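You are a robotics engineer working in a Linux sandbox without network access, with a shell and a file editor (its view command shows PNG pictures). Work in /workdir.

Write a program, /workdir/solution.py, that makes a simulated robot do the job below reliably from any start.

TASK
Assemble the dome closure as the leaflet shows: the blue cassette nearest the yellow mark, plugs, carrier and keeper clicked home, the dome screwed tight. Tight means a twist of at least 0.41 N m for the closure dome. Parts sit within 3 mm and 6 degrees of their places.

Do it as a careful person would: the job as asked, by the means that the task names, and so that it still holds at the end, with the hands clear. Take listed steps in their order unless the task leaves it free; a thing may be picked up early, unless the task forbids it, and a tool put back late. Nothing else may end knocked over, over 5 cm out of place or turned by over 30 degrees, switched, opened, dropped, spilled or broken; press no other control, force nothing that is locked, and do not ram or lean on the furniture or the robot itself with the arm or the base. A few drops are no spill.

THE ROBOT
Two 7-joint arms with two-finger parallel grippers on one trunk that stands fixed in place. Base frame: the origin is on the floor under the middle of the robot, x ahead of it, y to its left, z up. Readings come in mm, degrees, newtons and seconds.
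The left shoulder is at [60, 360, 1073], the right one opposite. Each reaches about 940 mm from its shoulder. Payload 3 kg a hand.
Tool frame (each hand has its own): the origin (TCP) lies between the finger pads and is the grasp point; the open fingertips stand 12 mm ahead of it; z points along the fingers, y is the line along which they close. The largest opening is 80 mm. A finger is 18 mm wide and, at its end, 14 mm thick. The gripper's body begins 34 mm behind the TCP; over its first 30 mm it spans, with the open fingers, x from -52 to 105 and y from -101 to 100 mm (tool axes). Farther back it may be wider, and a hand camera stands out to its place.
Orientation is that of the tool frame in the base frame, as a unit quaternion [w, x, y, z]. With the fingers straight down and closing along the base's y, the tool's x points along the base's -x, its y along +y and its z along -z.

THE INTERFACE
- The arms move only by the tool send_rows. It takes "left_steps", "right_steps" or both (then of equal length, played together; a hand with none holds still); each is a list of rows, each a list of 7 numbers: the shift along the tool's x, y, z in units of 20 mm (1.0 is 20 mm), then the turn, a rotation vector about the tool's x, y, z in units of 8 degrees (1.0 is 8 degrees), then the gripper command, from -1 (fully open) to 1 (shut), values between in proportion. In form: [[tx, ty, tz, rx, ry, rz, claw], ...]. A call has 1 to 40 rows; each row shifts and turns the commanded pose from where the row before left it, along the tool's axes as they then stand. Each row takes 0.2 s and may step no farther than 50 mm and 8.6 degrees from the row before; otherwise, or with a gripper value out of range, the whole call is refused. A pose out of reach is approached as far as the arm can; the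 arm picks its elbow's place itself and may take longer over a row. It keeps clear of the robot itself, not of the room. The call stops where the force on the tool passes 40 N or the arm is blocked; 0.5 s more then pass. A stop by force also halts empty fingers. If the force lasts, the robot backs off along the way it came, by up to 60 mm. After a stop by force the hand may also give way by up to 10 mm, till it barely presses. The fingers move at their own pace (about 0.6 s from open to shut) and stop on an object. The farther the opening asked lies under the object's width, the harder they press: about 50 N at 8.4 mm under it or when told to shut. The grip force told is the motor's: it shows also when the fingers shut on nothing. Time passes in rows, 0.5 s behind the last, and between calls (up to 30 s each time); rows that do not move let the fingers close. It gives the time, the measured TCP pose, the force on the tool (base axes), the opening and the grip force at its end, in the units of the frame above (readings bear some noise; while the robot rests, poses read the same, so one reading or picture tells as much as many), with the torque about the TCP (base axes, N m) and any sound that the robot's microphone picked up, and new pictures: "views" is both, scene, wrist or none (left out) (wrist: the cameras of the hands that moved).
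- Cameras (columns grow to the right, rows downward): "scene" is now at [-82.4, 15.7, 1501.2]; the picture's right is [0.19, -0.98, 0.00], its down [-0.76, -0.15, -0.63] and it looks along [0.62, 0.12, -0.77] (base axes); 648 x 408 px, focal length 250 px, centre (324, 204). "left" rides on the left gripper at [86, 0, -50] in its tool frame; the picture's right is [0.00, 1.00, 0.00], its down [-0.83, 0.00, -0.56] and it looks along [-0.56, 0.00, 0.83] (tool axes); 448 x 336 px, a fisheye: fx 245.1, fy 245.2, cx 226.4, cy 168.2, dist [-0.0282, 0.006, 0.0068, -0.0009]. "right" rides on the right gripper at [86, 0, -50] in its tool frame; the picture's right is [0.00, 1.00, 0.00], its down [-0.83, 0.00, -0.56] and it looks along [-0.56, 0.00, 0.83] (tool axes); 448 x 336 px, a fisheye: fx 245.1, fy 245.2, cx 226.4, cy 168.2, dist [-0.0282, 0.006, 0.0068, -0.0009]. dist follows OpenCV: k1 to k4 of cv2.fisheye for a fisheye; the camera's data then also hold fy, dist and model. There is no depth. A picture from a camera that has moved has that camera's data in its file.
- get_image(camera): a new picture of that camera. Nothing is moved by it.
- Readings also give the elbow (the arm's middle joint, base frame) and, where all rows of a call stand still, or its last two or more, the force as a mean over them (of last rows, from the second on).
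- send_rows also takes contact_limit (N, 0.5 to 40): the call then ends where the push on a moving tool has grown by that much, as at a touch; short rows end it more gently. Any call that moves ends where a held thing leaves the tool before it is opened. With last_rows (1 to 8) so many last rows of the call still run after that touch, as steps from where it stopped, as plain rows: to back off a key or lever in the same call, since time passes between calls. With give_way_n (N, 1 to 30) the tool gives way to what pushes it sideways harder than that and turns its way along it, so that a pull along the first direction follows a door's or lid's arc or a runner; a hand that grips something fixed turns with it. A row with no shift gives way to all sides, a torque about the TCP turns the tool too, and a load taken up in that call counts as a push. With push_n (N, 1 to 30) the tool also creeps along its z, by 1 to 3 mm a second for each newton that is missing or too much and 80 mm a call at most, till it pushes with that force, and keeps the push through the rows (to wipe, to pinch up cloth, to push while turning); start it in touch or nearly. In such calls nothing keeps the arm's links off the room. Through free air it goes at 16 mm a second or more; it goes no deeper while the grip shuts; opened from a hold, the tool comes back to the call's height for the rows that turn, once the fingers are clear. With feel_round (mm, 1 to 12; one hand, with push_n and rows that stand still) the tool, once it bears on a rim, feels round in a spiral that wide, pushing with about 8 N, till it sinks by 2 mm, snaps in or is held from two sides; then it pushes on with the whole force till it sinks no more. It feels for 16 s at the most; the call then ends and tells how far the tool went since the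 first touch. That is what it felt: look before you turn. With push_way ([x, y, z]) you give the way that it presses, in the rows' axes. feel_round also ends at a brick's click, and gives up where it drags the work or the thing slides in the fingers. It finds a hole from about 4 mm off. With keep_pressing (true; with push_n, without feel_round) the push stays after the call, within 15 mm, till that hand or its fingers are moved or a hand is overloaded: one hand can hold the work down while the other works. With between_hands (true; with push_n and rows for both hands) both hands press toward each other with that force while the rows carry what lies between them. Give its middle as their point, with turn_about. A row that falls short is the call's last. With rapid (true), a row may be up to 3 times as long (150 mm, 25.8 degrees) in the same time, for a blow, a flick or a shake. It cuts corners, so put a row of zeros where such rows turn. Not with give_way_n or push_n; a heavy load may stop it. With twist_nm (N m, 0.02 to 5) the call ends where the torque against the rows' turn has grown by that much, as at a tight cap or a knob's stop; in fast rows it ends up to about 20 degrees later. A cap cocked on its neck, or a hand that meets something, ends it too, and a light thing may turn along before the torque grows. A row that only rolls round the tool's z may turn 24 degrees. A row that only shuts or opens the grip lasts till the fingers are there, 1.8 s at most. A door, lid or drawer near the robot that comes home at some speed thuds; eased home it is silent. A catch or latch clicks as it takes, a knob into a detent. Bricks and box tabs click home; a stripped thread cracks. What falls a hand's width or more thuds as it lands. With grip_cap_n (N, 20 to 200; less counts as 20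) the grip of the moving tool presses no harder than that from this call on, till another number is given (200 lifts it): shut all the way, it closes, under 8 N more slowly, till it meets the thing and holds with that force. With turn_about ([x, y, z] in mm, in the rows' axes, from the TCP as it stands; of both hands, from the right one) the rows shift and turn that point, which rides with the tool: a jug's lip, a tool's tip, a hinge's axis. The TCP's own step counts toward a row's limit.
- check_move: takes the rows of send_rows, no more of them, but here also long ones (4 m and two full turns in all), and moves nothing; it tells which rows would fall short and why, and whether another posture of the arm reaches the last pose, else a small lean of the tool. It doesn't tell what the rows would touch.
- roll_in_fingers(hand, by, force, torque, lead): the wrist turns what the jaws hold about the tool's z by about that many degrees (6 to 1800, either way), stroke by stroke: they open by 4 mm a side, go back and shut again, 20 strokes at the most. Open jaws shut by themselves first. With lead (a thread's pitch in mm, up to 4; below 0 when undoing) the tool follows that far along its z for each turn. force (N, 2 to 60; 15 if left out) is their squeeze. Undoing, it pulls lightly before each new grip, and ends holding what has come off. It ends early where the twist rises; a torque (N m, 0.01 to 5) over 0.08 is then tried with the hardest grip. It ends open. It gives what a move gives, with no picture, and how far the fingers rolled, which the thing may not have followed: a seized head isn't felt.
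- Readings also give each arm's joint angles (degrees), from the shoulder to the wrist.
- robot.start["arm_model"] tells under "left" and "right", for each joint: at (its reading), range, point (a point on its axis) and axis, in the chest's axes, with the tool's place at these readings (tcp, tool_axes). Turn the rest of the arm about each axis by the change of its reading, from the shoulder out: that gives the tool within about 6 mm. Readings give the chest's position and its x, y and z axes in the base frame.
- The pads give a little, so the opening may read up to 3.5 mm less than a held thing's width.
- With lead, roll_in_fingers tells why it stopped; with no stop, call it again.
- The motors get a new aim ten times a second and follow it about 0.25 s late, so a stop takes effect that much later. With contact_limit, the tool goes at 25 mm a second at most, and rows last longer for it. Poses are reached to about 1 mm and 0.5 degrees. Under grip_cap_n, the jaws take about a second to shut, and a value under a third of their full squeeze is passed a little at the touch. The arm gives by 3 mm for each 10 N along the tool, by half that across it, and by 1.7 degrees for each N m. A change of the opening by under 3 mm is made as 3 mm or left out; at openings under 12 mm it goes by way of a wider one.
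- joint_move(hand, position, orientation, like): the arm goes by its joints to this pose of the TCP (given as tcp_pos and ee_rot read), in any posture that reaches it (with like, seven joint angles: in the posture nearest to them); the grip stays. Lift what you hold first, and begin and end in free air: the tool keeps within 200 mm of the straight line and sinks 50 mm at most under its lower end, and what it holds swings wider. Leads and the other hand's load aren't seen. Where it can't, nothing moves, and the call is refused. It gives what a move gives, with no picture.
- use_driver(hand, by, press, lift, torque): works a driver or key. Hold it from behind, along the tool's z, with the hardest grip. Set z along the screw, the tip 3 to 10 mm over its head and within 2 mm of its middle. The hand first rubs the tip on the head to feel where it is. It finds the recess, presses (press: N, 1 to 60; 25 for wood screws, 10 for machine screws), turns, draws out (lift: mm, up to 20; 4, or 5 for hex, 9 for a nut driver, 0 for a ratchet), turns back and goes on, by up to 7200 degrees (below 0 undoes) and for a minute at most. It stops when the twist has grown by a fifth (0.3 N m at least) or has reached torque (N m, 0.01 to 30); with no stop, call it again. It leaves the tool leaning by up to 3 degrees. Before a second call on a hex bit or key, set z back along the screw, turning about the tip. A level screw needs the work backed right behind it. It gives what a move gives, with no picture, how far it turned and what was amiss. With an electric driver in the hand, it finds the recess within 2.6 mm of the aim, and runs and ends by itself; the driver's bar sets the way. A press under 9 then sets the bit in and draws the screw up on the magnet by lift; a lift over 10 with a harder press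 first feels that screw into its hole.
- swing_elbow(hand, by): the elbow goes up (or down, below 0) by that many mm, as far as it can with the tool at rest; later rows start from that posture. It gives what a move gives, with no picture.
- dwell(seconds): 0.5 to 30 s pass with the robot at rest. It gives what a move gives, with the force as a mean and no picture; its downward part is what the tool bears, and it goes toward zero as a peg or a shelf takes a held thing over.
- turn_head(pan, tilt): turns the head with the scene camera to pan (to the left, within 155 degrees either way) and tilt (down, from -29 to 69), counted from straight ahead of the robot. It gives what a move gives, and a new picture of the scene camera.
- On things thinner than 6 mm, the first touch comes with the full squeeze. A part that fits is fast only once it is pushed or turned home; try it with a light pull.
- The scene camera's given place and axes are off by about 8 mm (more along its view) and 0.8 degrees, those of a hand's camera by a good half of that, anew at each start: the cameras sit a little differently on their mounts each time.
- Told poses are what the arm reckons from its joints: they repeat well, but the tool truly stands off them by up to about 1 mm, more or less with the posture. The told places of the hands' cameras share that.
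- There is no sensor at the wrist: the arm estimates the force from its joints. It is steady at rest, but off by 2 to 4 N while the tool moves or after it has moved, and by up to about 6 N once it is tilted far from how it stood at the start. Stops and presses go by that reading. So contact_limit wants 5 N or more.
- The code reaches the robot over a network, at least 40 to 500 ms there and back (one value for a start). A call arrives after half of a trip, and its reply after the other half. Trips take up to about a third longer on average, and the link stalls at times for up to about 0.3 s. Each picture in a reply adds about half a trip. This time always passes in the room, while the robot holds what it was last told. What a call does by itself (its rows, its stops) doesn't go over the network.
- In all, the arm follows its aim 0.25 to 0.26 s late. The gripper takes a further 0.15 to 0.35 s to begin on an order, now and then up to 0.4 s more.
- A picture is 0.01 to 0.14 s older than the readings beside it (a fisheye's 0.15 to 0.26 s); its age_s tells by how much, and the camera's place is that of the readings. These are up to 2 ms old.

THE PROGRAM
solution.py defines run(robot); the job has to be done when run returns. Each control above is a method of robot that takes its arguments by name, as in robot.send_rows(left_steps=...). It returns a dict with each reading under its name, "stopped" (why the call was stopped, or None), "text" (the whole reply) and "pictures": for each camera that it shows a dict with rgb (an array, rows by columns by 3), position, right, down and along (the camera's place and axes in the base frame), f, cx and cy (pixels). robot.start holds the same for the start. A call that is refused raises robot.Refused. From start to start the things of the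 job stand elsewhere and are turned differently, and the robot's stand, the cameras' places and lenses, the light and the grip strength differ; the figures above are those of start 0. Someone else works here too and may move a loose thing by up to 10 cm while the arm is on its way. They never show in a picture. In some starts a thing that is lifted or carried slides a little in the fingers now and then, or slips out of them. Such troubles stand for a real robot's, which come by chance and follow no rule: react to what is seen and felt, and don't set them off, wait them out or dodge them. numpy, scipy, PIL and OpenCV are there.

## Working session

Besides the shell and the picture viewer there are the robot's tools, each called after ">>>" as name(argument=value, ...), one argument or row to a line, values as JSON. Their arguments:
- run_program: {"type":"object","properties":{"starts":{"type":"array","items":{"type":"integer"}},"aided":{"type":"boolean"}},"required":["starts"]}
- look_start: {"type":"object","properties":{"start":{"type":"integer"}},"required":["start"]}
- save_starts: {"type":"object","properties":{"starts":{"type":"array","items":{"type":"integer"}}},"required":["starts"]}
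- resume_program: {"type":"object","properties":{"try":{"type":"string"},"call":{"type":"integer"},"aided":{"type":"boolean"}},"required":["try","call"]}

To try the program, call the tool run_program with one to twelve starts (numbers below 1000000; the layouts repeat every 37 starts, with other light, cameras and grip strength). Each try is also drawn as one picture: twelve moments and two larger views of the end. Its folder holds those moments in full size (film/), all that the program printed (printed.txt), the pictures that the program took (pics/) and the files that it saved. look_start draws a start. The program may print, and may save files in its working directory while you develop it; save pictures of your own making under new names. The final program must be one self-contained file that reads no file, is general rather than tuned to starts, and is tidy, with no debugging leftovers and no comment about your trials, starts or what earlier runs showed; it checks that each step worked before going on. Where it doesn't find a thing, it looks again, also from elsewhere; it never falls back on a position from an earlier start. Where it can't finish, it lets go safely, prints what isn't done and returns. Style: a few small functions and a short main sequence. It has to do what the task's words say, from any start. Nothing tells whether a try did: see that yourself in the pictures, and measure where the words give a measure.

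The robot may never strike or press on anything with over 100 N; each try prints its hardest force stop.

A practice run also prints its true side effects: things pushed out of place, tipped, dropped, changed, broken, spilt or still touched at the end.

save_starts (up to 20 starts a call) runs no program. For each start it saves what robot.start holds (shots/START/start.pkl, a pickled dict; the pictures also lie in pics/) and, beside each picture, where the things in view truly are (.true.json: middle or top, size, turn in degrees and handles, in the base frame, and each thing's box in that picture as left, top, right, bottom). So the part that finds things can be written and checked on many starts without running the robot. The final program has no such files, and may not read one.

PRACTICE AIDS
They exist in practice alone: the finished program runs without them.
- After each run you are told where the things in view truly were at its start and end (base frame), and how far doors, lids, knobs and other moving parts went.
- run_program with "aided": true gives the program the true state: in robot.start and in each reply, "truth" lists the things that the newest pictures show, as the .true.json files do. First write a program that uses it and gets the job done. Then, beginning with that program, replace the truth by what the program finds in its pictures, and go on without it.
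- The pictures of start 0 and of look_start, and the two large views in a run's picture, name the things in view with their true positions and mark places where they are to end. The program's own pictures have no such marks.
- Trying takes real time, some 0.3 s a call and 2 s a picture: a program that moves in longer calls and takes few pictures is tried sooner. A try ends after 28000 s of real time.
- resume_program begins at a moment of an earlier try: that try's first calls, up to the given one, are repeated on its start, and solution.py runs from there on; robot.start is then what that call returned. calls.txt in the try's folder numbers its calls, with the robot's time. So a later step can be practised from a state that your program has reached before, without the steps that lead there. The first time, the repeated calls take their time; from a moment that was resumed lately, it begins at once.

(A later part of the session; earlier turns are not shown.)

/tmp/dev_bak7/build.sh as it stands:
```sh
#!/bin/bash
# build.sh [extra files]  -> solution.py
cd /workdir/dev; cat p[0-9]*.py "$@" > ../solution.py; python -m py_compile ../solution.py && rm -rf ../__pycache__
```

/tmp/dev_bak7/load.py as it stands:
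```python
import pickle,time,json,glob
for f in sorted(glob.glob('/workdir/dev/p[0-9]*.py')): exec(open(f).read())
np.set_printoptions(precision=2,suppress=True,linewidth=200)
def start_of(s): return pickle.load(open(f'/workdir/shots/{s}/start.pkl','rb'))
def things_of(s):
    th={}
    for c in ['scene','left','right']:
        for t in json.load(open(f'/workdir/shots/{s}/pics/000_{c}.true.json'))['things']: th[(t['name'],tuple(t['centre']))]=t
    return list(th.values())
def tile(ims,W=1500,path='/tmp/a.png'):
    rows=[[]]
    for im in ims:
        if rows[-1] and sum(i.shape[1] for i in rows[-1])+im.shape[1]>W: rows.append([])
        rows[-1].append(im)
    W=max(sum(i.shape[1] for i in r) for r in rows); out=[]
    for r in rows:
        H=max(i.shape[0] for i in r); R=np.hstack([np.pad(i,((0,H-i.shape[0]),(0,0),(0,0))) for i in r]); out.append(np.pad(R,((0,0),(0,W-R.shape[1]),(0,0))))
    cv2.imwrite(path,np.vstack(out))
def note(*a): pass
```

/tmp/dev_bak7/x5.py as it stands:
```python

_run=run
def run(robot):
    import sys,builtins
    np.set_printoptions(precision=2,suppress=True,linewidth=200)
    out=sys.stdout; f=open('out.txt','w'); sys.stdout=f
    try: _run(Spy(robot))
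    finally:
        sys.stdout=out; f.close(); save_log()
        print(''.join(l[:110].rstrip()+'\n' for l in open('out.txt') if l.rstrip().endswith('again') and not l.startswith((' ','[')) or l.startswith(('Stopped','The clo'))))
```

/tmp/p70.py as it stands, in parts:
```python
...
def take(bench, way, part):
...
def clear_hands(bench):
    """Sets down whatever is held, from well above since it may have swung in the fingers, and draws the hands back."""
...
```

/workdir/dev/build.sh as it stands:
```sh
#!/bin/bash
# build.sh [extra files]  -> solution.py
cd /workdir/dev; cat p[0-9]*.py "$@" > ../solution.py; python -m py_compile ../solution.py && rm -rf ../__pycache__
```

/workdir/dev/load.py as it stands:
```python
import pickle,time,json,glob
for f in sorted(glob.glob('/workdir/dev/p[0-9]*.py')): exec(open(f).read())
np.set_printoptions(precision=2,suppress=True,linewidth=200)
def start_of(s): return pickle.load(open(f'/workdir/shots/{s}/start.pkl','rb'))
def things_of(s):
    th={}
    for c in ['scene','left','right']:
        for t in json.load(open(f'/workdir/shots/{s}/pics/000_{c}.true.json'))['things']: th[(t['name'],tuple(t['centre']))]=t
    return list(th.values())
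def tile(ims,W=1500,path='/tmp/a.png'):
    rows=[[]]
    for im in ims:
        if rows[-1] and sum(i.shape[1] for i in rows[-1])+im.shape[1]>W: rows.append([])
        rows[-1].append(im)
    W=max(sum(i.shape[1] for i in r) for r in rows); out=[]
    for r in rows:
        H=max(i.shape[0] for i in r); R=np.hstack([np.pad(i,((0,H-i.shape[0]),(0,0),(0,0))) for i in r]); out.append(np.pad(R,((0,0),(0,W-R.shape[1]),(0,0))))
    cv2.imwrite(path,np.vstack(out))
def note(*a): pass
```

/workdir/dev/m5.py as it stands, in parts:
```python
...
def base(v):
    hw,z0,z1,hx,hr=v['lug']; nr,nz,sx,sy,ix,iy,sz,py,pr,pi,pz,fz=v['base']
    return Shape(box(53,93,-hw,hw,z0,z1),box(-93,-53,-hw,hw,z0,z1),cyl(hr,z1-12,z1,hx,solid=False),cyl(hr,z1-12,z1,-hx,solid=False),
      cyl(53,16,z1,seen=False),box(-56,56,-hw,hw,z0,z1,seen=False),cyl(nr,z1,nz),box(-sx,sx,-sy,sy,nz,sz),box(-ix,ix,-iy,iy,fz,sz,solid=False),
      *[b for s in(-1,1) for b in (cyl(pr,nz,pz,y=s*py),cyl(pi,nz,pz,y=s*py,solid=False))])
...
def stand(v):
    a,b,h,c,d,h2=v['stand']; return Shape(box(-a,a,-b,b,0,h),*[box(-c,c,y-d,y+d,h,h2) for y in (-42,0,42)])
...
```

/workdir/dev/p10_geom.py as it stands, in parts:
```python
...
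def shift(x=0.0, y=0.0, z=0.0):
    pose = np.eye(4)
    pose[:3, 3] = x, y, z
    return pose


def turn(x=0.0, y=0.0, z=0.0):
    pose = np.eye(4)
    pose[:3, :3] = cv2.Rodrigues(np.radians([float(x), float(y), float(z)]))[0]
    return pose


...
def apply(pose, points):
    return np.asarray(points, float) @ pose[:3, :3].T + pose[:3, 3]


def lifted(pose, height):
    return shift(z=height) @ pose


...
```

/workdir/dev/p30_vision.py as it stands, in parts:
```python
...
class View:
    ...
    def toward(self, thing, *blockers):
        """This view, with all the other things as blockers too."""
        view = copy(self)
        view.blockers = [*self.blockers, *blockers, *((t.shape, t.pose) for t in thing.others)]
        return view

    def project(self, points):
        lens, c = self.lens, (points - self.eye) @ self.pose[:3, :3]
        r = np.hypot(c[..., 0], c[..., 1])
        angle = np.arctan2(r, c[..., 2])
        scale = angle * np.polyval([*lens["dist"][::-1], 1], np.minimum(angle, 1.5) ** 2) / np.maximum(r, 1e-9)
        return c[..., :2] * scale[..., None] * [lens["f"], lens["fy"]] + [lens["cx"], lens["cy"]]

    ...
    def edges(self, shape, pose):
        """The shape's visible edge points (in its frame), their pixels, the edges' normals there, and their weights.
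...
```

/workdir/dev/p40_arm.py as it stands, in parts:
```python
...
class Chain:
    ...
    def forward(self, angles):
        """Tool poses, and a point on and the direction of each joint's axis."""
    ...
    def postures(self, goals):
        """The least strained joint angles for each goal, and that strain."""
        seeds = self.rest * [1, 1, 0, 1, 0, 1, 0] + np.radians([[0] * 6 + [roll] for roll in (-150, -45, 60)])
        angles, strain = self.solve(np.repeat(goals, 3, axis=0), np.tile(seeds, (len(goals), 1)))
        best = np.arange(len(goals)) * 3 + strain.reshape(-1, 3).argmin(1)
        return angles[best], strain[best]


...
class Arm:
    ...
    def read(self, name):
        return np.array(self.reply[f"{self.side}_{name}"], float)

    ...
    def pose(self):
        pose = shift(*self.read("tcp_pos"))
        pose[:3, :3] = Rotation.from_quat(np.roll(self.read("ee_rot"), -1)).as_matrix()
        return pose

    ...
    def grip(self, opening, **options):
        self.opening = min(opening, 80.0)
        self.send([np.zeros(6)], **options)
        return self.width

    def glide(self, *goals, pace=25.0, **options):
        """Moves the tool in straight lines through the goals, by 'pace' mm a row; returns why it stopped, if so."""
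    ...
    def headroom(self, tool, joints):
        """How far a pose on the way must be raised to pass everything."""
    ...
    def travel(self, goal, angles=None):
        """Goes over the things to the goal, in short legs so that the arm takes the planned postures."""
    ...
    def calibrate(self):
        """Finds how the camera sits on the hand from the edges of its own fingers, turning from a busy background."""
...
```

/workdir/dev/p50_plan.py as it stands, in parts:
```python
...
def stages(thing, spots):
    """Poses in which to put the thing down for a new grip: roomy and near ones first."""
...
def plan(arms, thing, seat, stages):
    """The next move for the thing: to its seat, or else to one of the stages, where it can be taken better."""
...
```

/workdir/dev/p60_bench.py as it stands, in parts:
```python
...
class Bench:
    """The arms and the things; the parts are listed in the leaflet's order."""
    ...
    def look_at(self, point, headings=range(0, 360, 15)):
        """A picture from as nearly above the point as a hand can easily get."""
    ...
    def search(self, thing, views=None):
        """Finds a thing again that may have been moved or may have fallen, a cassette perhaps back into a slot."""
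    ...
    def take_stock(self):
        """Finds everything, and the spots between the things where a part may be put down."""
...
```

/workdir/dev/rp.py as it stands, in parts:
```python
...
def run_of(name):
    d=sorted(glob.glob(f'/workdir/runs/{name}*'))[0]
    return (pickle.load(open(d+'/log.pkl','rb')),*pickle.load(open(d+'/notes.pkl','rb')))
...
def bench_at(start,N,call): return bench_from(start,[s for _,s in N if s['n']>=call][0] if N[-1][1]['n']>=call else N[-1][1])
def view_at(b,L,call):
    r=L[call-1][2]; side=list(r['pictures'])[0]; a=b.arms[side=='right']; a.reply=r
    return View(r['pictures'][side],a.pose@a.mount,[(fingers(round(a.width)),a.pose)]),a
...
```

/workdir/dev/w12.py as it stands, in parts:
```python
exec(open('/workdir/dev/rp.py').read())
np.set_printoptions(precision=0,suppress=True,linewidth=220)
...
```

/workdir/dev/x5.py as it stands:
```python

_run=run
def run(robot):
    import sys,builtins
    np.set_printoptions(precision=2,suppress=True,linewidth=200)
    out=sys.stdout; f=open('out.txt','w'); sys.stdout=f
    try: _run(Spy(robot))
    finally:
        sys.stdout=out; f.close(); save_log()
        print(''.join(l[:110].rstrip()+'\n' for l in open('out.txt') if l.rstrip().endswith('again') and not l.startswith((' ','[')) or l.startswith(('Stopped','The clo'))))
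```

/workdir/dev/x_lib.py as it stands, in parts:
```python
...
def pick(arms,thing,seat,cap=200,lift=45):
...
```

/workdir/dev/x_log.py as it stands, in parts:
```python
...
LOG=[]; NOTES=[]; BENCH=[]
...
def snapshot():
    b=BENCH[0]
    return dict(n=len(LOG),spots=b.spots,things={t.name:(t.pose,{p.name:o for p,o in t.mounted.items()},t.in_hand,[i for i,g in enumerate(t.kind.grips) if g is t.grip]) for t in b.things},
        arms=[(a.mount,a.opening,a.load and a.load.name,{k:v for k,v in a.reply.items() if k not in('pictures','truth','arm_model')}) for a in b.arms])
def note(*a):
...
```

>>> run_program(
  starts=[111,112,113,114,115,116],
  aided=true,
)

```text
start 111: the program ran to its end; ended at 1170 s after 704 calls; force stops 2, the hardest at 43 N; side effects: none; picture: runs/039_start111/film.png
truly, at the start (base frame, mm): closure base middle [559.0, 185.0, 766.0], turned -32.0 degrees; blue splice cassette middle [454.0, 367.0, 788.0], turned -22.0 degrees; orange splice cassette middle [469.0, 406.0, 788.0], turned -22.0 degrees; green splice cassette middle [438.0, 328.0, 788.0], turned -22.0 degrees; sealing ring middle [660.0, -31.0, 744.0], turned 150.0 degrees; port plug middle [697.0, 210.0, 748.0], turned 79.0 degrees; port plug middle [502.0, 49.0, 748.0], turned -75.0 degrees; cassette carrier middle [357.0, 234.0, 755.0], turned -170.0 degrees; cassette keeper middle [799.0, 14.0, 747.0], turned 18.0 degrees; closure dome middle [877.0, 117.0, 787.0], turned -97.0 degrees; slotted stand middle [454.0, 367.0, 753.0], turned -22.0 degrees; leaflet middle [884.0, 409.0, 873.0], turned -43.0 degrees
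truly, at the end (base frame, mm): closure base middle [560.0, 185.0, 766.0], turned -32.0 degrees; blue splice cassette middle [454.0, 367.0, 788.0], turned -22.0 degrees; orange splice cassette middle [469.0, 406.0, 788.0], turned -22.0 degrees; green splice cassette middle [579.0, 20.0, 764.0], turned -178.0 degrees; sealing ring middle [559.0, 185.0, 768.0], turned -147.0 degrees; port plug middle [575.0, 210.0, 795.0], turned -89.0 degrees; port plug middle [545.0, 160.0, 795.0], turned -107.0 degrees; cassette carrier middle [560.0, 185.0, 818.0], turned -32.0 degrees; cassette keeper middle [799.0, 14.0, 747.0], turned 18.0 degrees; closure dome middle [877.0, 117.0, 787.0], turned -97.0 degrees
carrier: the carrier isn't where it was; trying again
green cassette: the green cassette isn't held as it should be; trying again
green cassette: the green cassette isn't where it was; trying again
green cassette: the green cassette isn't where it was; trying again
green cassette: the green cassette isn't held as it should be; trying again
green cassette: the green cassette isn't where it was; trying again
green cassette: the green cassette isn't held as it should be; trying again
green cassette: the green cassette isn't held as it should be; trying again
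green cassette: the green cassette isn't held as it should be; trying again
Stopped: green cassette FAILED [('green splice cassette', [488.0, 261.0, 809.0], 90)]. Not done: the green cas

start 112: the program ran to its end; ended at 641 s after 324 calls; force stops 0; side effects: none; picture: runs/039_start112/film.png
truly, at the start (base frame, mm): closure base middle [558.0, 102.0, 766.0], turned -46.0 degrees; blue splice cassette middle [487.0, 245.0, 788.0], turned -44.0 degrees; orange splice cassette middle [516.0, 276.0, 788.0], turned -44.0 degrees; green splice cassette middle [458.0, 215.0, 788.0], turned -44.0 degrees; sealing ring middle [667.0, -92.0, 744.0], turned -153.0 degrees; port plug middle [602.0, 178.0, 748.0], turned 149.0 degrees; port plug middle [596.0, 327.0, 748.0], turned 129.0 degrees; cassette carrier middle [364.0, 257.0, 755.0], turned 71.0 degrees; cassette keeper middle [431.0, 4.0, 747.0], turned -89.0 degrees; closure dome middle [778.0, 40.0, 787.0], turned 52.0 degrees; slotted stand middle [487.0, 245.0, 753.0], turned -44.0 degrees; leaflet middle [815.0, 330.0, 873.0], turned -40.0 degrees
truly, at the end (base frame, mm): closure base middle [558.0, 102.0, 766.0], turned -46.0 degrees; blue splice cassette middle [487.0, 245.0, 788.0], turned -44.0 degrees; orange splice cassette middle [516.0, 276.0, 788.0], turned -44.0 degrees; green splice cassette middle [458.0, 215.0, 788.0], turned -44.0 degrees; sealing ring middle [557.0, 101.0, 768.0], turned 178.0 degrees; port plug middle [531.0, 227.0, 748.0], turned 134.0 degrees; port plug middle [596.0, 327.0, 748.0], turned 129.0 degrees; cassette carrier middle [364.0, 257.0, 755.0], turned 71.0 degrees; cassette keeper middle [431.0, 4.0, 747.0], turned -89.0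 degrees; closure dome middle [778.0, 40.0, 787.0], turned 52.0 degrees
ring: the ring isn't held as it should be; trying again
first plug: no way to take the first plug; trying again
first plug: no way to take the first plug; trying again
first plug: no way to take the first plug; trying again
first plug: no way to take the first plug; trying again
first plug: no way to take the first plug; trying again
first plug: no way to take the first plug; trying again
first plug: no way to take the first plug; trying again
Stopped: first plug FAILED [('port plug', [596.0, 327.0, 748.0], 90)]. Not done: the first plug isn't set in,

start 113: the program ran to its end; ended at 4145 s after 2807 calls; force stops 0; side effects: none; picture: runs/039_start113/film.png
truly, at the start (base frame, mm): closure base middle [638.0, 127.0, 766.0], turned 46.0 degrees; blue splice cassette middle [504.0, 241.0, 788.0], turned -70.0 degrees; orange splice cassette middle [543.0, 256.0, 788.0], turned -70.0 degrees; green splice cassette middle [465.0, 227.0, 788.0], turned -70.0 degrees; sealing ring middle [776.0, -186.0, 744.0], turned -79.0 degrees; port plug middle [530.0, -64.0, 748.0], turned -115.0 degrees; port plug middle [465.0, 124.0, 748.0], turned 119.0 degrees; cassette carrier middle [634.0, -59.0, 755.0], turned 17.0 degrees; cassette keeper middle [769.0, 122.0, 747.0], turned -105.0 degrees; closure dome middle [849.0, -20.0, 787.0], turned -33.0 degrees; slotted stand middle [504.0, 241.0, 753.0], turned -70.0 degrees
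truly, at the end (base frame, mm): closure base middle [637.0, 129.0, 766.0], turned 46.0 degrees; blue splice cassette middle [644.0, 122.0, 834.0], turned 46.0 degrees; green splice cassette middle [631.0, 135.0, 834.0], turned -134.0 degrees; sealing ring middle [638.0, 128.0, 768.0], turned -49.0 degrees; port plug middle [658.0, 108.0, 795.0], turned 104.0 degrees; port plug middle [616.0, 149.0, 795.0], turned 107.0 degrees; cassette carrier middle [637.0, 129.0, 818.0], turned -134.0 degrees; cassette keeper middle [637.0, 129.0, 871.0], turned 46.0 degrees; closure dome middle [580.0, -60.0, 803.0], turned 106.0 degrees
ring: the ring isn't held as it should be; trying again
green cassette: the green cassette isn't held as it should be; trying again
green cassette: the green cassette isn't where it was; trying again
green cassette: no way to take the green cassette; trying again
green cassette: no way to take the green cassette; trying again
green cassette: no way to take the green cassette; trying again
orange cassette: dropped on purpose; trying again
blue cassette: dropped on purpose; trying again
blue cassette: the blue cassette isn't held as it should be; trying again
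blue cassette: the blue cassette isn't held as it should be; trying again
keeper: dropped on purpose; trying again
keeper: the keeper isn't where it was; trying again
keeper: the keeper isn't where it was; trying again
keeper: the keeper isn't held as it should be; trying again
dome: dropped on purpose; trying again
dome: the dome isn't where it was; trying again
dome: the dome isn't where it was; trying again
dome: the dome isn't held as it should be; trying again
dome: the dome isn't found; trying again
dome: the dome isn't found; trying again
dome: the dome isn't found; trying again
dome: the dome isn't found; trying again
Stopped: dome FAILED [('closure dome', [580.0, -60.0, 803.0], 130)]. Not done: the dome isn't set in, the dome

start 114: the program ran to its end; ended at 1373 s after 790 calls; force stops 0; side effects: none; picture: runs/039_start114/film.png
truly, at the start (base frame, mm): closure base middle [621.0, 102.0, 766.0], turned 89.0 degrees; blue splice cassette middle [443.0, 164.0, 788.0], turned -45.0 degrees; orange splice cassette middle [473.0, 194.0, 788.0], turned -45.0 degrees; green splice cassette middle [414.0, 134.0, 788.0], turned -45.0 degrees; sealing ring middle [715.0, -97.0, 744.0], turned 170.0 degrees; port plug middle [482.0, -9.0, 748.0], turned 143.0 degrees; port plug middle [529.0, 297.0, 748.0], turned 6.0 degrees; cassette carrier middle [356.0, 91.0, 755.0], turned 45.0 degrees; cassette keeper middle [616.0, -151.0, 747.0], turned -27.0 degrees; closure dome middle [818.0, -13.0, 787.0], turned 122.0 degrees; slotted stand middle [443.0, 164.0, 753.0], turned -45.0 degrees; leaflet middle [832.0, 289.0, 873.0], turned -45.0 degrees
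truly, at the end (base frame, mm): closure base middle [621.0, 103.0, 766.0], turned 89.0 degrees; sealing ring middle [620.0, 103.0, 768.0], turned 34.0 degrees; closure dome middle [621.0, 103.0, 844.0], turned 80.0 degrees
ring: dropped on purpose; trying again
first plug: the first plug isn't held as it should be; trying again
carrier: the carrier isn't seen in the fingers as it was taken; trying again
green cassette: dropped on purpose; trying again
blue cassette: dropped on purpose; trying again
The closure is assembled and its dome is tight.

start 115: the program ran to its end; ended at 1392 s after 796 calls; force stops 0; side effects: none; picture: runs/039_start115/film.png
truly, at the start (base frame, mm): closure base middle [500.0, -16.0, 766.0], turned -106.0 degrees; blue splice cassette middle [490.0, 218.0, 788.0], turned -91.0 degrees; orange splice cassette middle [532.0, 217.0, 788.0], turned -91.0 degrees; green splice cassette middle [448.0, 219.0, 788.0], turned -91.0 degrees; sealing ring middle [372.0, -237.0, 744.0], turned -18.0 degrees; port plug middle [626.0, 86.0, 748.0], turned -126.0 degrees; port plug middle [288.0, -18.0, 748.0], turned -92.0 degrees; cassette carrier middle [304.0, -91.0, 755.0], turned 12.0 degrees; cassette keeper middle [361.0, 191.0, 747.0], turned 127.0 degrees; closure dome middle [546.0, -227.0, 787.0], turned 96.0 degrees; slotted stand middle [490.0, 218.0, 753.0], turned -91.0 degrees; leaflet middle [799.0, -80.0, 873.0], turned -91.0 degrees
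truly, at the end (base frame, mm): closure base middle [501.0, -16.0, 766.0], turned -106.0 degrees; blue splice cassette middle [490.0, 218.0, 788.0], turned -91.0 degrees; orange splice cassette middle [531.0, 218.0, 788.0], turned -91.0 degrees; green splice cassette middle [534.0, 175.0, 762.0], turned 125.0 degrees; sealing ring middle [501.0, -17.0, 768.0], turned 72.0 degrees; port plug middle [529.0, -24.0, 795.0], turned -35.0 degrees; port plug middle [473.0, -8.0, 795.0], turned -24.0 degrees; cassette carrier middle [502.0, -16.0, 818.0], turned -105.0 degrees; cassette keeper middle [361.0, 191.0, 747.0], turned 127.0 degrees; closure dome middle [546.0, -227.0, 787.0], turned 96.0 degrees
ring: dropped on purpose; trying again
first plug: the first plug isn't where it was; trying again
first plug: the first plug isn't where it was; trying again
first plug: the first plug isn't held as it should be; trying again
green cassette: the green cassette isn't held as it should be; trying again
green cassette: no way to take the green cassette; trying again
green cassette: no way to take the green cassette; trying again
green cassette: no way to take the green cassette; trying again
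green cassette: no way to take the green cassette; trying again
green cassette: no way to take the green cassette; trying again
green cassette: no way to take the green cassette; trying again
green cassette: no way to take the green cassette; trying again
Stopped: green cassette FAILED [('green splice cassette', [534.0, 175.0, 762.0], 90)]. Not done: the green cas

start 116: the program ran to its end; ended at 980 s after 608 calls; force stops 1, the hardest at 42 N; side effects: none; picture: runs/039_start116/film.png
truly, at the start (base frame, mm): closure base middle [690.0, 21.0, 766.0], turned -60.0 degrees; blue splice cassette middle [553.0, 184.0, 788.0], turned -40.0 degrees; orange splice cassette middle [580.0, 217.0, 788.0], turned -40.0 degrees; green splice cassette middle [527.0, 152.0, 788.0], turned -40.0 degrees; sealing ring middle [545.0, -78.0, 744.0], turned 108.0 degrees; port plug middle [725.0, 155.0, 748.0], turned -158.0 degrees; port plug middle [506.0, 80.0, 748.0], turned 23.0 degrees; cassette carrier middle [727.0, -286.0, 755.0], turned -79.0 degrees; cassette keeper middle [770.0, -161.0, 747.0], turned 149.0 degrees; closure dome middle [922.0, -208.0, 787.0], turned -16.0 degrees; slotted stand middle [553.0, 184.0, 753.0], turned -40.0 degrees; leaflet middle [945.0, 200.0, 873.0], turned -45.0 degrees
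truly, at the end (base frame, mm): closure base middle [691.0, 21.0, 766.0], turned -60.0 degrees; blue splice cassette middle [553.0, 184.0, 788.0], turned -40.0 degrees; orange splice cassette middle [580.0, 217.0, 788.0], turned -40.0 degrees; green splice cassette middle [622.0, 157.0, 747.0], turned 47.0 degrees; sealing ring middle [691.0, 20.0, 768.0], turned -177.0 degrees; port plug middle [717.0, 35.0, 795.0], turned -76.0 degrees; port plug middle [666.0, 6.0, 795.0], turned -118.0 degrees; cassette carrier middle [691.0, 20.0, 818.0], turned 119.0 degrees; cassette keeper middle [770.0, -161.0, 747.0], turned 149.0 degrees; closure dome middle [922.0, -208.0, 787.0], turned -16.0 degrees
first plug: dropped on purpose; trying again
second plug: dropped on purpose; trying again
green cassette: the green cassette isn't held as it should be; trying again
green cassette: no way to take the green cassette; trying again
green cassette: no way to take the green cassette; trying again
green cassette: no way to take the green cassette; trying again
green cassette: no way to take the green cassette; trying again
green cassette: no way to take the green cassette; trying again
green cassette: no way to take the green cassette; trying again
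green cassette: no way to take the green cassette; trying again
Stopped: green cassette FAILED [('green splice cassette', [622.0, 157.0, 747.0], 84)]. Not done: the green cas
```

```bash
cd /workdir/dev; export OMP_NUM_THREADS=1 OPENBLAS_NUM_THREADS=1; cat > w13.py <<'EOF'
# last pictures that show a thing close up:  w13.py run:key[:before] ...
exec(open('/workdir/dev/rp.py').read())
ims=[]
for a in sys.argv[1:]:
    name,key,*upto=a.split(':'); L,start,N=run_of(name); got=0; seen=[]
    for c in range(int(upto[0]) if upto else len(L),0,-1):
        r=L[c-1][2]
        if not r.get('pictures'): continue
        b=bench_at(start,N,c); v,arm=view_at(b,L,c); th=[t for t in b.things if key in t.name][0]
        tr=sorted([t for t in r['truth'] if key.replace('first ','').replace('second ','') in t['name']],key=lambda t:np.linalg.norm(th.middle-t['centre']))
        if not tr or np.linalg.norm(v.eye-tr[0]['centre'])>330 or any(np.linalg.norm(v.eye-e)<40 for e in seen): continue
        seen.append(v.eye); p=v.project(np.array(tr[0]['centre'])); h=110 if key=='dome' else 75
        im=v.lens['rgb'][...,::-1].copy(); im=(255*(im/255.)**0.7).astype(np.uint8); s=340/(2*h)
        M=np.array([[-s,0,170+s*p[0]],[0,-s,170+s*p[1]]]); im=cv2.warpAffine(im,M,(340,340),flags=cv2.INTER_CUBIC)
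        for q in v.toward(th).edges(th.shape,th.pose)[1][::2]: cv2.circle(im,tuple(np.int32(M@[*q,1])),1,(0,255,255),-1)
        cv2.putText(im,f'{name[-3:]} {c}',(5,20),0,.6,(0,0,255),2); ims.append(im); got+=1
        if got==2: break
tile(ims,1400)
EOF
python w13.py 039_start111:green 039_start112:first 039_start113:dome 039_start115:green 039_start116:green 039_start113:green:420
```

```text
(no output)
```

View /tmp/a.png

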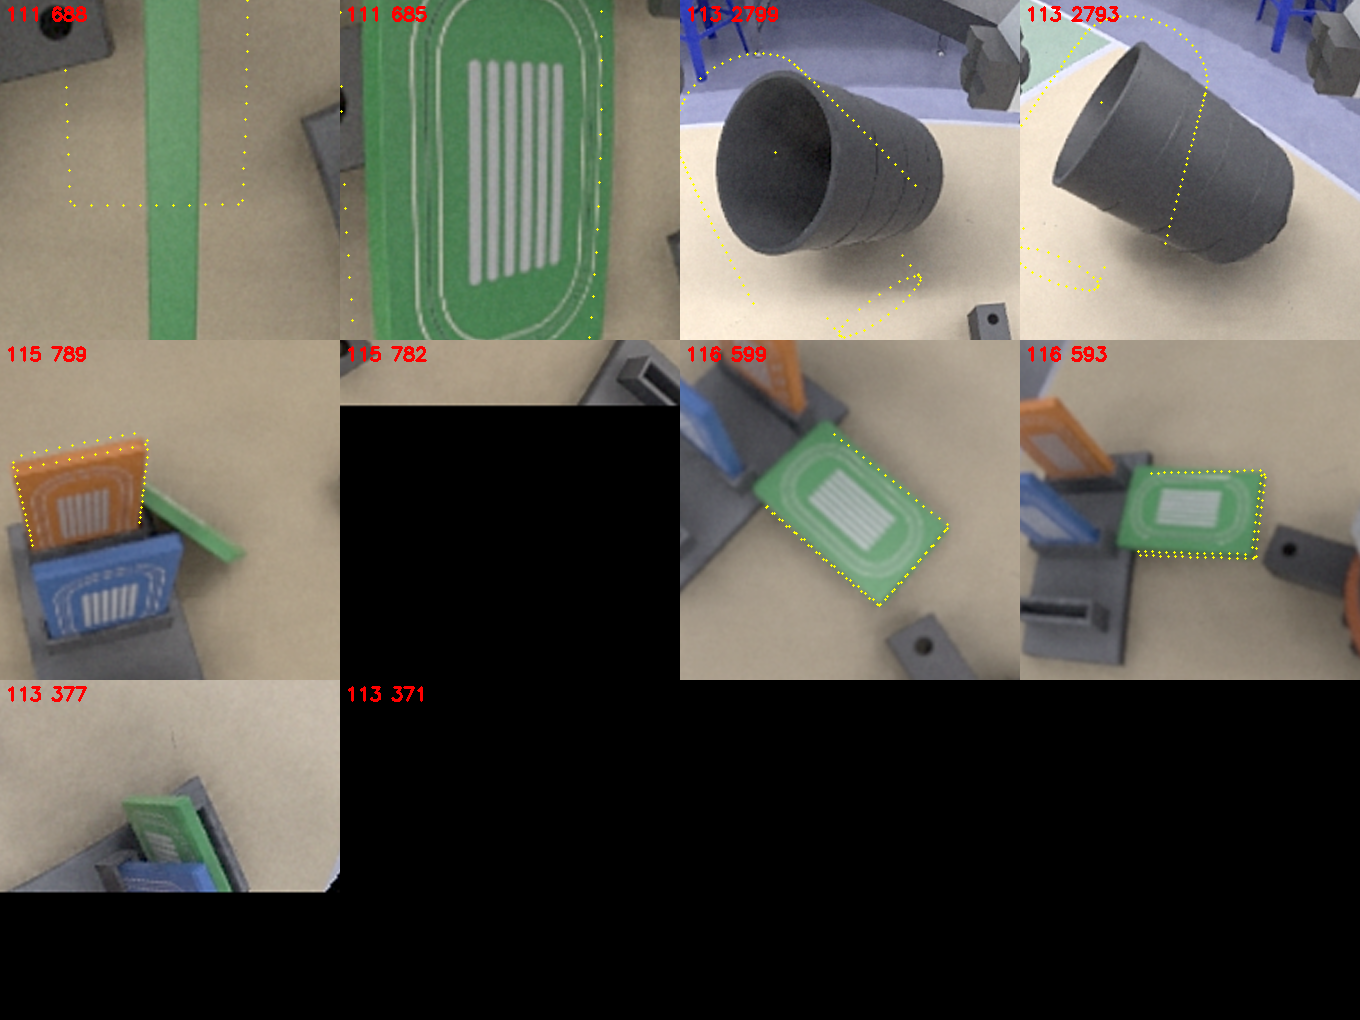

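```bash
cd /workdir/dev; cat > x_lab.py <<'EOF'

def run(robot):
    import random
    rng=random.Random(int(sum(robot.start['left_tcp_pos'])*10)); bench=Bench(robot); data=[]
    for arm in bench.arms: arm.calibrate()
    bench.take_stock(); rest=[bench.keeper,bench.carrier,*bench.plugs,bench.ring,bench.dome]; rng.shuffle(rest)
    for part in bench.cassettes+rest[:4]:
        try:
            sought=bench.stand if part in bench.stand.mounted else part
            bench.search(sought)
            move=plan(bench.arms,part,lifted(bench.base.pose@part.seat,part.kind.drop),stages(part,bench.spots))
            if not move: continue
            arm=move.pick.arm; take(bench,move.pick,part)
            target=bench.base.middle if part in bench.cassettes or rng.random()<.5 else bench.stand.middle
            d=(target-part.middle)*[1,1,0]; n=np.linalg.norm(d)
            d=apply(turn(z=rng.uniform(-40,40)),d/n*rng.uniform(10,110)) if part in bench.cassettes else d+[rng.gauss(0,35),rng.gauss(0,35),0]
            goal=shift(*d)@lifted(arm.pose,rng.uniform(10,35)); ang,st=arm.chain.postures(goal[None])
            if np.isfinite(st[0]):
                goal=lifted(goal,arm.headroom(goal,arm.chain.forward(ang)[1][0])); arm.travel(goal)
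            held=part.pose; arm.load=None; arm.grip(arm.width+6); arm.grip(arm.width+6); arm.glide(lifted(arm.pose,40)); part.pose=None
            key='plug' if 'plug' in part.name else part.name.split()[0]; mid=apply(held,part.shape.mid)
            bench.look_at(mid); tr=sorted([t for t in arm.robot.r and LOG[-1][2]['truth'] if key in t['name']],key=lambda t:np.linalg.norm(mid-t['centre']))
            if not tr or tr[0]['centre'][2]<700: continue
            calls=[len(LOG)]; p=np.array(tr[0]['centre'])+[rng.gauss(0,6),rng.gauss(0,6),0]
            for h in (0,120,240):
                if bench.look_at(p,[h-30,h,h+30]): calls.append(len(LOG))
            note('LAB',part.name,tr[0]['centre'],tr[0]['tilt'],calls)
            data.append(dict(name=part.name,held=held,truth=tr[0],calls=calls,snap=snapshot()))
        except Trouble as e:
            print(part.name,e,'again'); 
            with suppress(Trouble): clear_hands(bench)
    pickle.dump(data,open('lab.pkl','wb'))
    print('Stopped:',[(d['name'][:5],round(d['truth']['centre'][2]-740),d['truth']['tilt']) for d in data])
EOF
./build.sh x_truth.py x_log.py x_lab.py x5.py
```

```text
(no output)
```

>>> run_program(
  starts=[120,121,122,123,124,125,126,127],
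  aided=true,
)

```text
start 120: the program ran to its end; ended at 833 s after 479 calls; force stops 0; side effects: dc plug1 on the floor; picture: runs/040_start120/film.png
truly, at the start (base frame, mm): closure base middle [589.0, 64.0, 766.0], turned 64.0 degrees; blue splice cassette middle [429.0, 176.0, 788.0], turned -47.0 degrees; orange splice cassette middle [460.0, 205.0, 788.0], turned -47.0 degrees; green splice cassette middle [399.0, 147.0, 788.0], turned -47.0 degrees; sealing ring middle [717.0, -196.0, 744.0], turned 67.0 degrees; port plug middle [688.0, -1.0, 748.0], turned -3.0 degrees; port plug middle [459.0, -22.0, 748.0], turned -94.0 degrees; cassette carrier middle [533.0, 341.0, 755.0], turned -30.0 degrees; cassette keeper middle [769.0, -79.0, 747.0], turned -104.0 degrees; closure dome middle [907.0, -4.0, 787.0], turned 45.0 degrees; slotted stand middle [429.0, 176.0, 753.0], turned -47.0 degrees; leaflet middle [820.0, 346.0, 873.0], turned -35.0 degrees
truly, at the end (base frame, mm): closure base middle [589.0, 64.0, 766.0], turned 64.0 degrees; blue splice cassette middle [452.0, 118.0, 748.0], turned -42.0 degrees; orange splice cassette middle [533.0, 173.0, 743.0], turned -47.0 degrees; green splice cassette middle [483.0, 56.0, 764.0], turned -145.0 degrees; sealing ring middle [680.0, -141.0, 744.0], turned 74.0 degrees; port plug middle [688.0, -1.0, 748.0], turned -3.0 degrees; cassette carrier middle [369.0, 171.0, 768.0], turned -11.0 degrees; cassette keeper middle [395.0, 53.0, 747.0], turned 60.0 degrees; closure dome middle [907.0, -4.0, 787.0], turned 45.0 degrees
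ring stopped (right hand): the held thing left the tool; the commanded pose is now the measured one again
Stopped: [('green', 24, 90), ('orang', 3, 90), ('blue ', 16, 90), ('secon', 8, 90), ('keepe', 7, 180), ('carri

start 121: the program ran to its end; ended at 730 s after 434 calls; force stops 0; side effects: dc dome on the floor; picture: runs/040_start121/film.png
truly, at the start (base frame, mm): closure base middle [589.0, 157.0, 766.0], turned 29.0 degrees; blue splice cassette middle [529.0, 331.0, 788.0], turned -59.0 degrees; orange splice cassette middle [565.0, 353.0, 788.0], turned -59.0 degrees; green splice cassette middle [493.0, 309.0, 788.0], turned -59.0 degrees; sealing ring middle [782.0, -104.0, 744.0], turned 156.0 degrees; port plug middle [640.0, 316.0, 748.0], turned -45.0 degrees; port plug middle [743.0, 199.0, 748.0], turned -119.0 degrees; cassette carrier middle [735.0, 314.0, 755.0], turned 162.0 degrees; cassette keeper middle [665.0, 2.0, 747.0], turned 67.0 degrees; closure dome middle [856.0, 103.0, 787.0], turned -94.0 degrees; slotted stand middle [529.0, 331.0, 753.0], turned -59.0 degrees; leaflet middle [846.0, 446.0, 873.0], turned -53.0 degrees
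truly, at the end (base frame, mm): closure base middle [589.0, 157.0, 766.0], turned 29.0 degrees; blue splice cassette middle [629.0, 267.0, 749.0], turned -60.0 degrees; orange splice cassette middle [656.0, 281.0, 743.0], turned -61.0 degrees; green splice cassette middle [506.0, 246.0, 743.0], turned -62.0 degrees; sealing ring middle [782.0, -104.0, 744.0], turned 156.0 degrees; port plug middle [640.0, 317.0, 748.0], turned 45.0 degrees; port plug middle [519.0, 354.0, 777.0], turned -2.0 degrees; cassette carrier middle [736.0, 315.0, 755.0], turned 162.0 degrees; cassette keeper middle [665.0, 2.0, 747.0], turned 67.0 degrees; slotted stand middle [529.0, 331.0, 753.0], turned -59.0 degrees
Stopped: [('green', 40, 0), ('orang', 40, 0), ('blue ', 9, 90), ('first', 8, 90), ('secon', 37, 180), ('keepe'

start 122: the program ran to its end; ended at 817 s after 462 calls; force stops 1, the hardest at 42 N; side effects: none; picture: runs/040_start122/film.png
truly, at the start (base frame, mm): closure base middle [676.0, 60.0, 766.0], turned -44.0 degrees; blue splice cassette middle [459.0, 166.0, 788.0], turned -34.0 degrees; orange splice cassette middle [483.0, 201.0, 788.0], turned -34.0 degrees; green splice cassette middle [435.0, 132.0, 788.0], turned -34.0 degrees; sealing ring middle [652.0, -188.0, 744.0], turned 125.0 degrees; port plug middle [671.0, 234.0, 748.0], turned -125.0 degrees; port plug middle [656.0, -68.0, 748.0], turned 45.0 degrees; cassette carrier middle [510.0, -25.0, 755.0], turned 100.0 degrees; cassette keeper middle [571.0, -115.0, 747.0], turned 42.0 degrees; closure dome middle [898.0, -59.0, 787.0], turned -101.0 degrees; leaflet middle [825.0, 344.0, 873.0], turned -49.0 degrees; slotted stand middle [459.0, 166.0, 753.0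], turned -34.0 degrees
truly, at the end (base frame, mm): closure base middle [676.0, 60.0, 766.0], turned -44.0 degrees; blue splice cassette middle [546.0, 83.0, 743.0], turned -141.0 degrees; orange splice cassette middle [513.0, 170.0, 758.0], turned -32.0 degrees; green splice cassette middle [573.0, 125.0, 756.0], turned -142.0 degrees; sealing ring middle [646.0, 47.0, 775.0], turned 151.0 degrees; port plug middle [453.0, 203.0, 759.0], turned -158.0 degrees; cassette carrier middle [510.0, -25.0, 755.0], turned 100.0 degrees; cassette keeper middle [571.0, -115.0, 747.0], turned 42.0 degrees; closure dome middle [579.0, 43.0, 791.0], turned -151.0 degrees; slotted stand middle [459.0, 167.0, 753.0], turned -34.0 degrees; leaflet middle [825.0, 344.0, 873.0], turned -49.0 degrees
carrier stopped (left hand): the force on the tool passed its limit at 42 N (the readings are from after the s
Stopped: [('green', 24, 90), ('orang', 48, 0), ('blue ', 25, 90), ('ring', 36, 43), ('dome', 54, 96), ('secon'

start 123: the program ran to its end; ended at 847 s after 476 calls; force stops 0; side effects: none; picture: runs/040_start123/film.png
truly, at the start (base frame, mm): closure base middle [677.0, -1.0, 766.0], turned -136.0 degrees; blue splice cassette middle [559.0, 199.0, 788.0], turned -83.0 degrees; orange splice cassette middle [601.0, 204.0, 788.0], turned -83.0 degrees; green splice cassette middle [517.0, 195.0, 788.0], turned -83.0 degrees; sealing ring middle [566.0, -158.0, 744.0], turned 17.0 degrees; port plug middle [668.0, 133.0, 748.0], turned -59.0 degrees; port plug middle [460.0, 86.0, 748.0], turned 81.0 degrees; cassette carrier middle [755.0, 134.0, 755.0], turned 107.0 degrees; cassette keeper middle [513.0, 8.0, 747.0], turned -105.0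 degrees; closure dome middle [791.0, -232.0, 787.0], turned 117.0 degrees; leaflet middle [826.0, 296.0, 873.0], turned -43.0 degrees; slotted stand middle [559.0, 199.0, 753.0], turned -83.0 degrees
truly, at the end (base frame, mm): closure base middle [678.0, -1.0, 766.0], turned -136.0 degrees; blue splice cassette middle [628.0, 101.0, 743.0], turned -173.0 degrees; orange splice cassette middle [611.0, 113.0, 754.0], turned -85.0 degrees; green splice cassette middle [623.0, 141.0, 749.0], turned -90.0 degrees; sealing ring middle [694.0, -21.0, 775.0], turned 33.0 degrees; port plug middle [843.0, -41.0, 748.0], turned 32.0 degrees; port plug middle [579.0, 193.0, 756.0], turned 52.0 degrees; cassette carrier middle [755.0, 134.0, 755.0], turned 107.0 degrees; cassette keeper middle [513.0, 8.0, 747.0], turned -105.0 degrees; closure dome middle [594.0, 56.0, 793.0], turned 158.0 degrees; slotted stand middle [559.0, 199.0, 753.0], turned -83.0 degrees; leaflet middle [826.0, 296.0, 873.0], turned -43.0 degrees
ring stopped (right hand): the held thing left the tool; the commanded pose is now the measured one again
Stopped: [('green', 40, 0), ('orang', 40, 0), ('blue ', 24, 90), ('secon', 16, 90), ('first', 8, 90), ('dome',

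start 124: the program ran to its end; ended at 759 s after 526 calls; force stops 0; side effects: none; picture: runs/040_start124/film.png
truly, at the start (base frame, mm): closure base middle [568.0, 50.0, 766.0], turned -27.0 degrees; blue splice cassette middle [447.0, 183.0, 788.0], turned -38.0 degrees; orange splice cassette middle [473.0, 216.0, 788.0], turned -38.0 degrees; green splice cassette middle [421.0, 150.0, 788.0], turned -38.0 degrees; sealing ring middle [700.0, -81.0, 744.0], turned -30.0 degrees; port plug middle [621.0, 215.0, 748.0], turned 21.0 degrees; port plug middle [591.0, -159.0, 748.0], turned -151.0 degrees; cassette carrier middle [515.0, 359.0, 755.0], turned 147.0 degrees; cassette keeper middle [326.0, 101.0, 747.0], turned 155.0 degrees; closure dome middle [839.0, -1.0, 787.0], turned -134.0 degrees; slotted stand middle [447.0, 183.0, 753.0], turned -38.0 degrees; leaflet middle [766.0, 382.0, 873.0], turned -53.0 degrees
truly, at the end (base frame, mm): closure base middle [568.0, 49.0, 766.0], turned -27.0 degrees; blue splice cassette middle [410.0, 93.0, 747.0], turned 70.0 degrees; orange splice cassette middle [551.0, 201.0, 743.0], turned -42.0 degrees; green splice cassette middle [428.0, 42.0, 743.0], turned -31.0 degrees; sealing ring middle [565.0, 72.0, 781.0], turned -28.0 degrees; port plug middle [621.0, 273.0, 748.0], turned 92.0 degrees; port plug middle [591.0, -159.0, 748.0], turned -151.0 degrees; cassette carrier middle [633.0, 145.0, 755.0], turned 137.0 degrees; cassette keeper middle [531.0, 184.0, 753.0], turned 25.0 degrees; closure dome middle [725.0, 161.0, 786.0], turned 177.0 degrees; slotted stand middle [447.0, 183.0, 753.0], turned -38.0 degrees; leaflet middle [766.0, 382.0, 873.0], turned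 -53.0 degrees
Stopped: [('green', 40, 1), ('orang', 40, 1), ('blue ', 17, 90), ('dome', 46, 90), ('carri', 15, 90), ('keepe'

start 125: the program ran to its end; ended at 677 s after 472 calls; force stops 0; side effects: none; picture: runs/040_start125/film.png
truly, at the start (base frame, mm): closure base middle [708.0, 138.0, 766.0], turned 164.0 degrees; blue splice cassette middle [569.0, 254.0, 788.0], turned -60.0 degrees; orange splice cassette middle [605.0, 275.0, 788.0], turned -60.0 degrees; green splice cassette middle [532.0, 233.0, 788.0], turned -60.0 degrees; sealing ring middle [709.0, -141.0, 744.0], turned -151.0 degrees; port plug middle [510.0, 140.0, 748.0], turned -19.0 degrees; port plug middle [642.0, -25.0, 748.0], turned 26.0 degrees; cassette carrier middle [561.0, 56.0, 755.0], turned -19.0 degrees; cassette keeper middle [609.0, -92.0, 747.0], turned 37.0 degrees; closure dome middle [876.0, -19.0, 787.0], turned -165.0 degrees; slotted stand middle [569.0, 254.0, 753.0], turned -60.0 degrees
truly, at the end (base frame, mm): closure base middle [708.0, 138.0, 766.0], turned 164.0 degrees; blue splice cassette middle [567.0, 140.0, 749.0], turned -52.0 degrees; orange splice cassette middle [663.0, 289.0, 747.0], turned -58.0 degrees; green splice cassette middle [554.0, 162.0, 743.0], turned -55.0 degrees; sealing ring middle [579.0, 274.0, 760.0], turned -147.0 degrees; port plug middle [435.0, 101.0, 748.0], turned 68.0 degrees; port plug middle [602.0, 247.0, 756.0], turned 10.0 degrees; cassette carrier middle [841.0, 186.0, 755.0], turned -101.0 degrees; cassette keeper middle [609.0, -92.0, 747.0], turned 37.0 degrees; closure dome middle [876.0, -19.0, 787.0], turned -165.0 degrees; slotted stand middle [568.0, 254.0, 753.0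], turned -60.0 degrees; leaflet middle [960.0, 264.0, 873.0], turned -50.0 degrees
Stopped: [('green', 3, 90), ('orang', 48, 0), ('blue ', 9, 91), ('secon', 8, 90), ('carri', 15, 90), ('first',

start 126: the program ran to its end; ended at 663 s after 453 calls; force stops 0; side effects: none; picture: runs/040_start126/film.png
truly, at the start (base frame, mm): closure base middle [763.0, 75.0, 766.0], turned 141.0 degrees; blue splice cassette middle [625.0, 196.0, 788.0], turned -57.0 degrees; orange splice cassette middle [660.0, 219.0, 788.0], turned -57.0 degrees; green splice cassette middle [590.0, 173.0, 788.0], turned -57.0 degrees; sealing ring middle [827.0, -245.0, 744.0], turned -40.0 degrees; port plug middle [476.0, -74.0, 748.0], turned -38.0 degrees; port plug middle [563.0, -127.0, 748.0], turned 72.0 degrees; cassette carrier middle [449.0, 114.0, 755.0], turned 129.0 degrees; cassette keeper middle [735.0, -125.0, 747.0], turned 114.0 degrees; closure dome middle [923.0, -81.0, 787.0], turned 73.0 degrees; slotted stand middle [625.0, 196.0, 753.0], turned -57.0 degrees
truly, at the end (base frame, mm): closure base middle [763.0, 75.0, 766.0], turned 141.0 degrees; blue splice cassette middle [664.0, 130.0, 759.0], turned 7.0 degrees; orange splice cassette middle [738.0, 163.0, 743.0], turned -42.0 degrees; green splice cassette middle [649.0, 115.0, 743.0], turned 24.0 degrees; sealing ring middle [609.0, 184.0, 759.0], turned -40.0 degrees; port plug middle [476.0, -74.0, 748.0], turned -38.0 degrees; port plug middle [563.0, -127.0, 748.0], turned 72.0 degrees; cassette carrier middle [448.0, 114.0, 755.0], turned 128.0 degrees; cassette keeper middle [736.0, -126.0, 747.0], turned 114.0 degrees; closure dome middle [856.0, 113.0, 787.0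], turned 36.0 degrees; slotted stand middle [625.0, 196.0, 753.0], turned -57.0 degrees
Stopped: [('green', 3, 90), ('orang', 3, 90), ('blue ', 20, 88), ('ring', 19, 10), ('dome', 47, 90), ('keepe',

start 127: the program ran to its end; ended at 852 s after 554 calls; force stops 0; side effects: none; picture: runs/040_start127/film.png
truly, at the start (base frame, mm): closure base middle [542.0, 72.0, 766.0], turned -171.0 degrees; blue splice cassette middle [545.0, 219.0, 788.0], turned -71.0 degrees; orange splice cassette middle [585.0, 233.0, 788.0], turned -71.0 degrees; green splice cassette middle [505.0, 205.0, 788.0], turned -71.0 degrees; sealing ring middle [369.0, -199.0, 744.0], turned 35.0 degrees; port plug middle [395.0, 240.0, 748.0], turned 172.0 degrees; port plug middle [464.0, -52.0, 748.0], turned 168.0 degrees; cassette carrier middle [376.0, 172.0, 755.0], turned -65.0 degrees; cassette keeper middle [392.0, -52.0, 747.0], turned 142.0 degrees; closure dome middle [577.0, -169.0, 787.0], turned -4.0 degrees; slotted stand middle [545.0, 219.0, 753.0], turned -71.0 degrees; leaflet middle [800.0, 29.0, 873.0], turned -91.0 degrees
truly, at the end (base frame, mm): closure base middle [542.0, 72.0, 766.0], turned -171.0 degrees; blue splice cassette middle [536.0, 195.0, 769.0], turned -66.0 degrees; orange splice cassette middle [453.0, 252.0, 748.0], turned -105.0 degrees; green splice cassette middle [458.0, 145.0, 743.0], turned -63.0 degrees; sealing ring middle [557.0, 197.0, 773.0], turned 36.0 degrees; port plug middle [395.0, 240.0, 748.0], turned 172.0 degrees; port plug middle [577.0, 116.0, 748.0], turned 55.0 degrees; cassette carrier middle [676.0, 261.0, 755.0], turned -70.0 degrees; cassette keeper middle [392.0, -52.0,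 747.0], turned 142.0 degrees; closure dome middle [577.0, -173.0, 787.0], turned -4.0 degrees; slotted stand middle [545.0, 219.0, 753.0], turned -71.0 degrees; leaflet middle [800.0, 29.0, 873.0], turned -91.0 degrees
Stopped: [('green', 3, 90), ('orang', 8, 97), ('blue ', 48, 0), ('secon', 8, 90), ('dome', 47, 90), ('carri',
```

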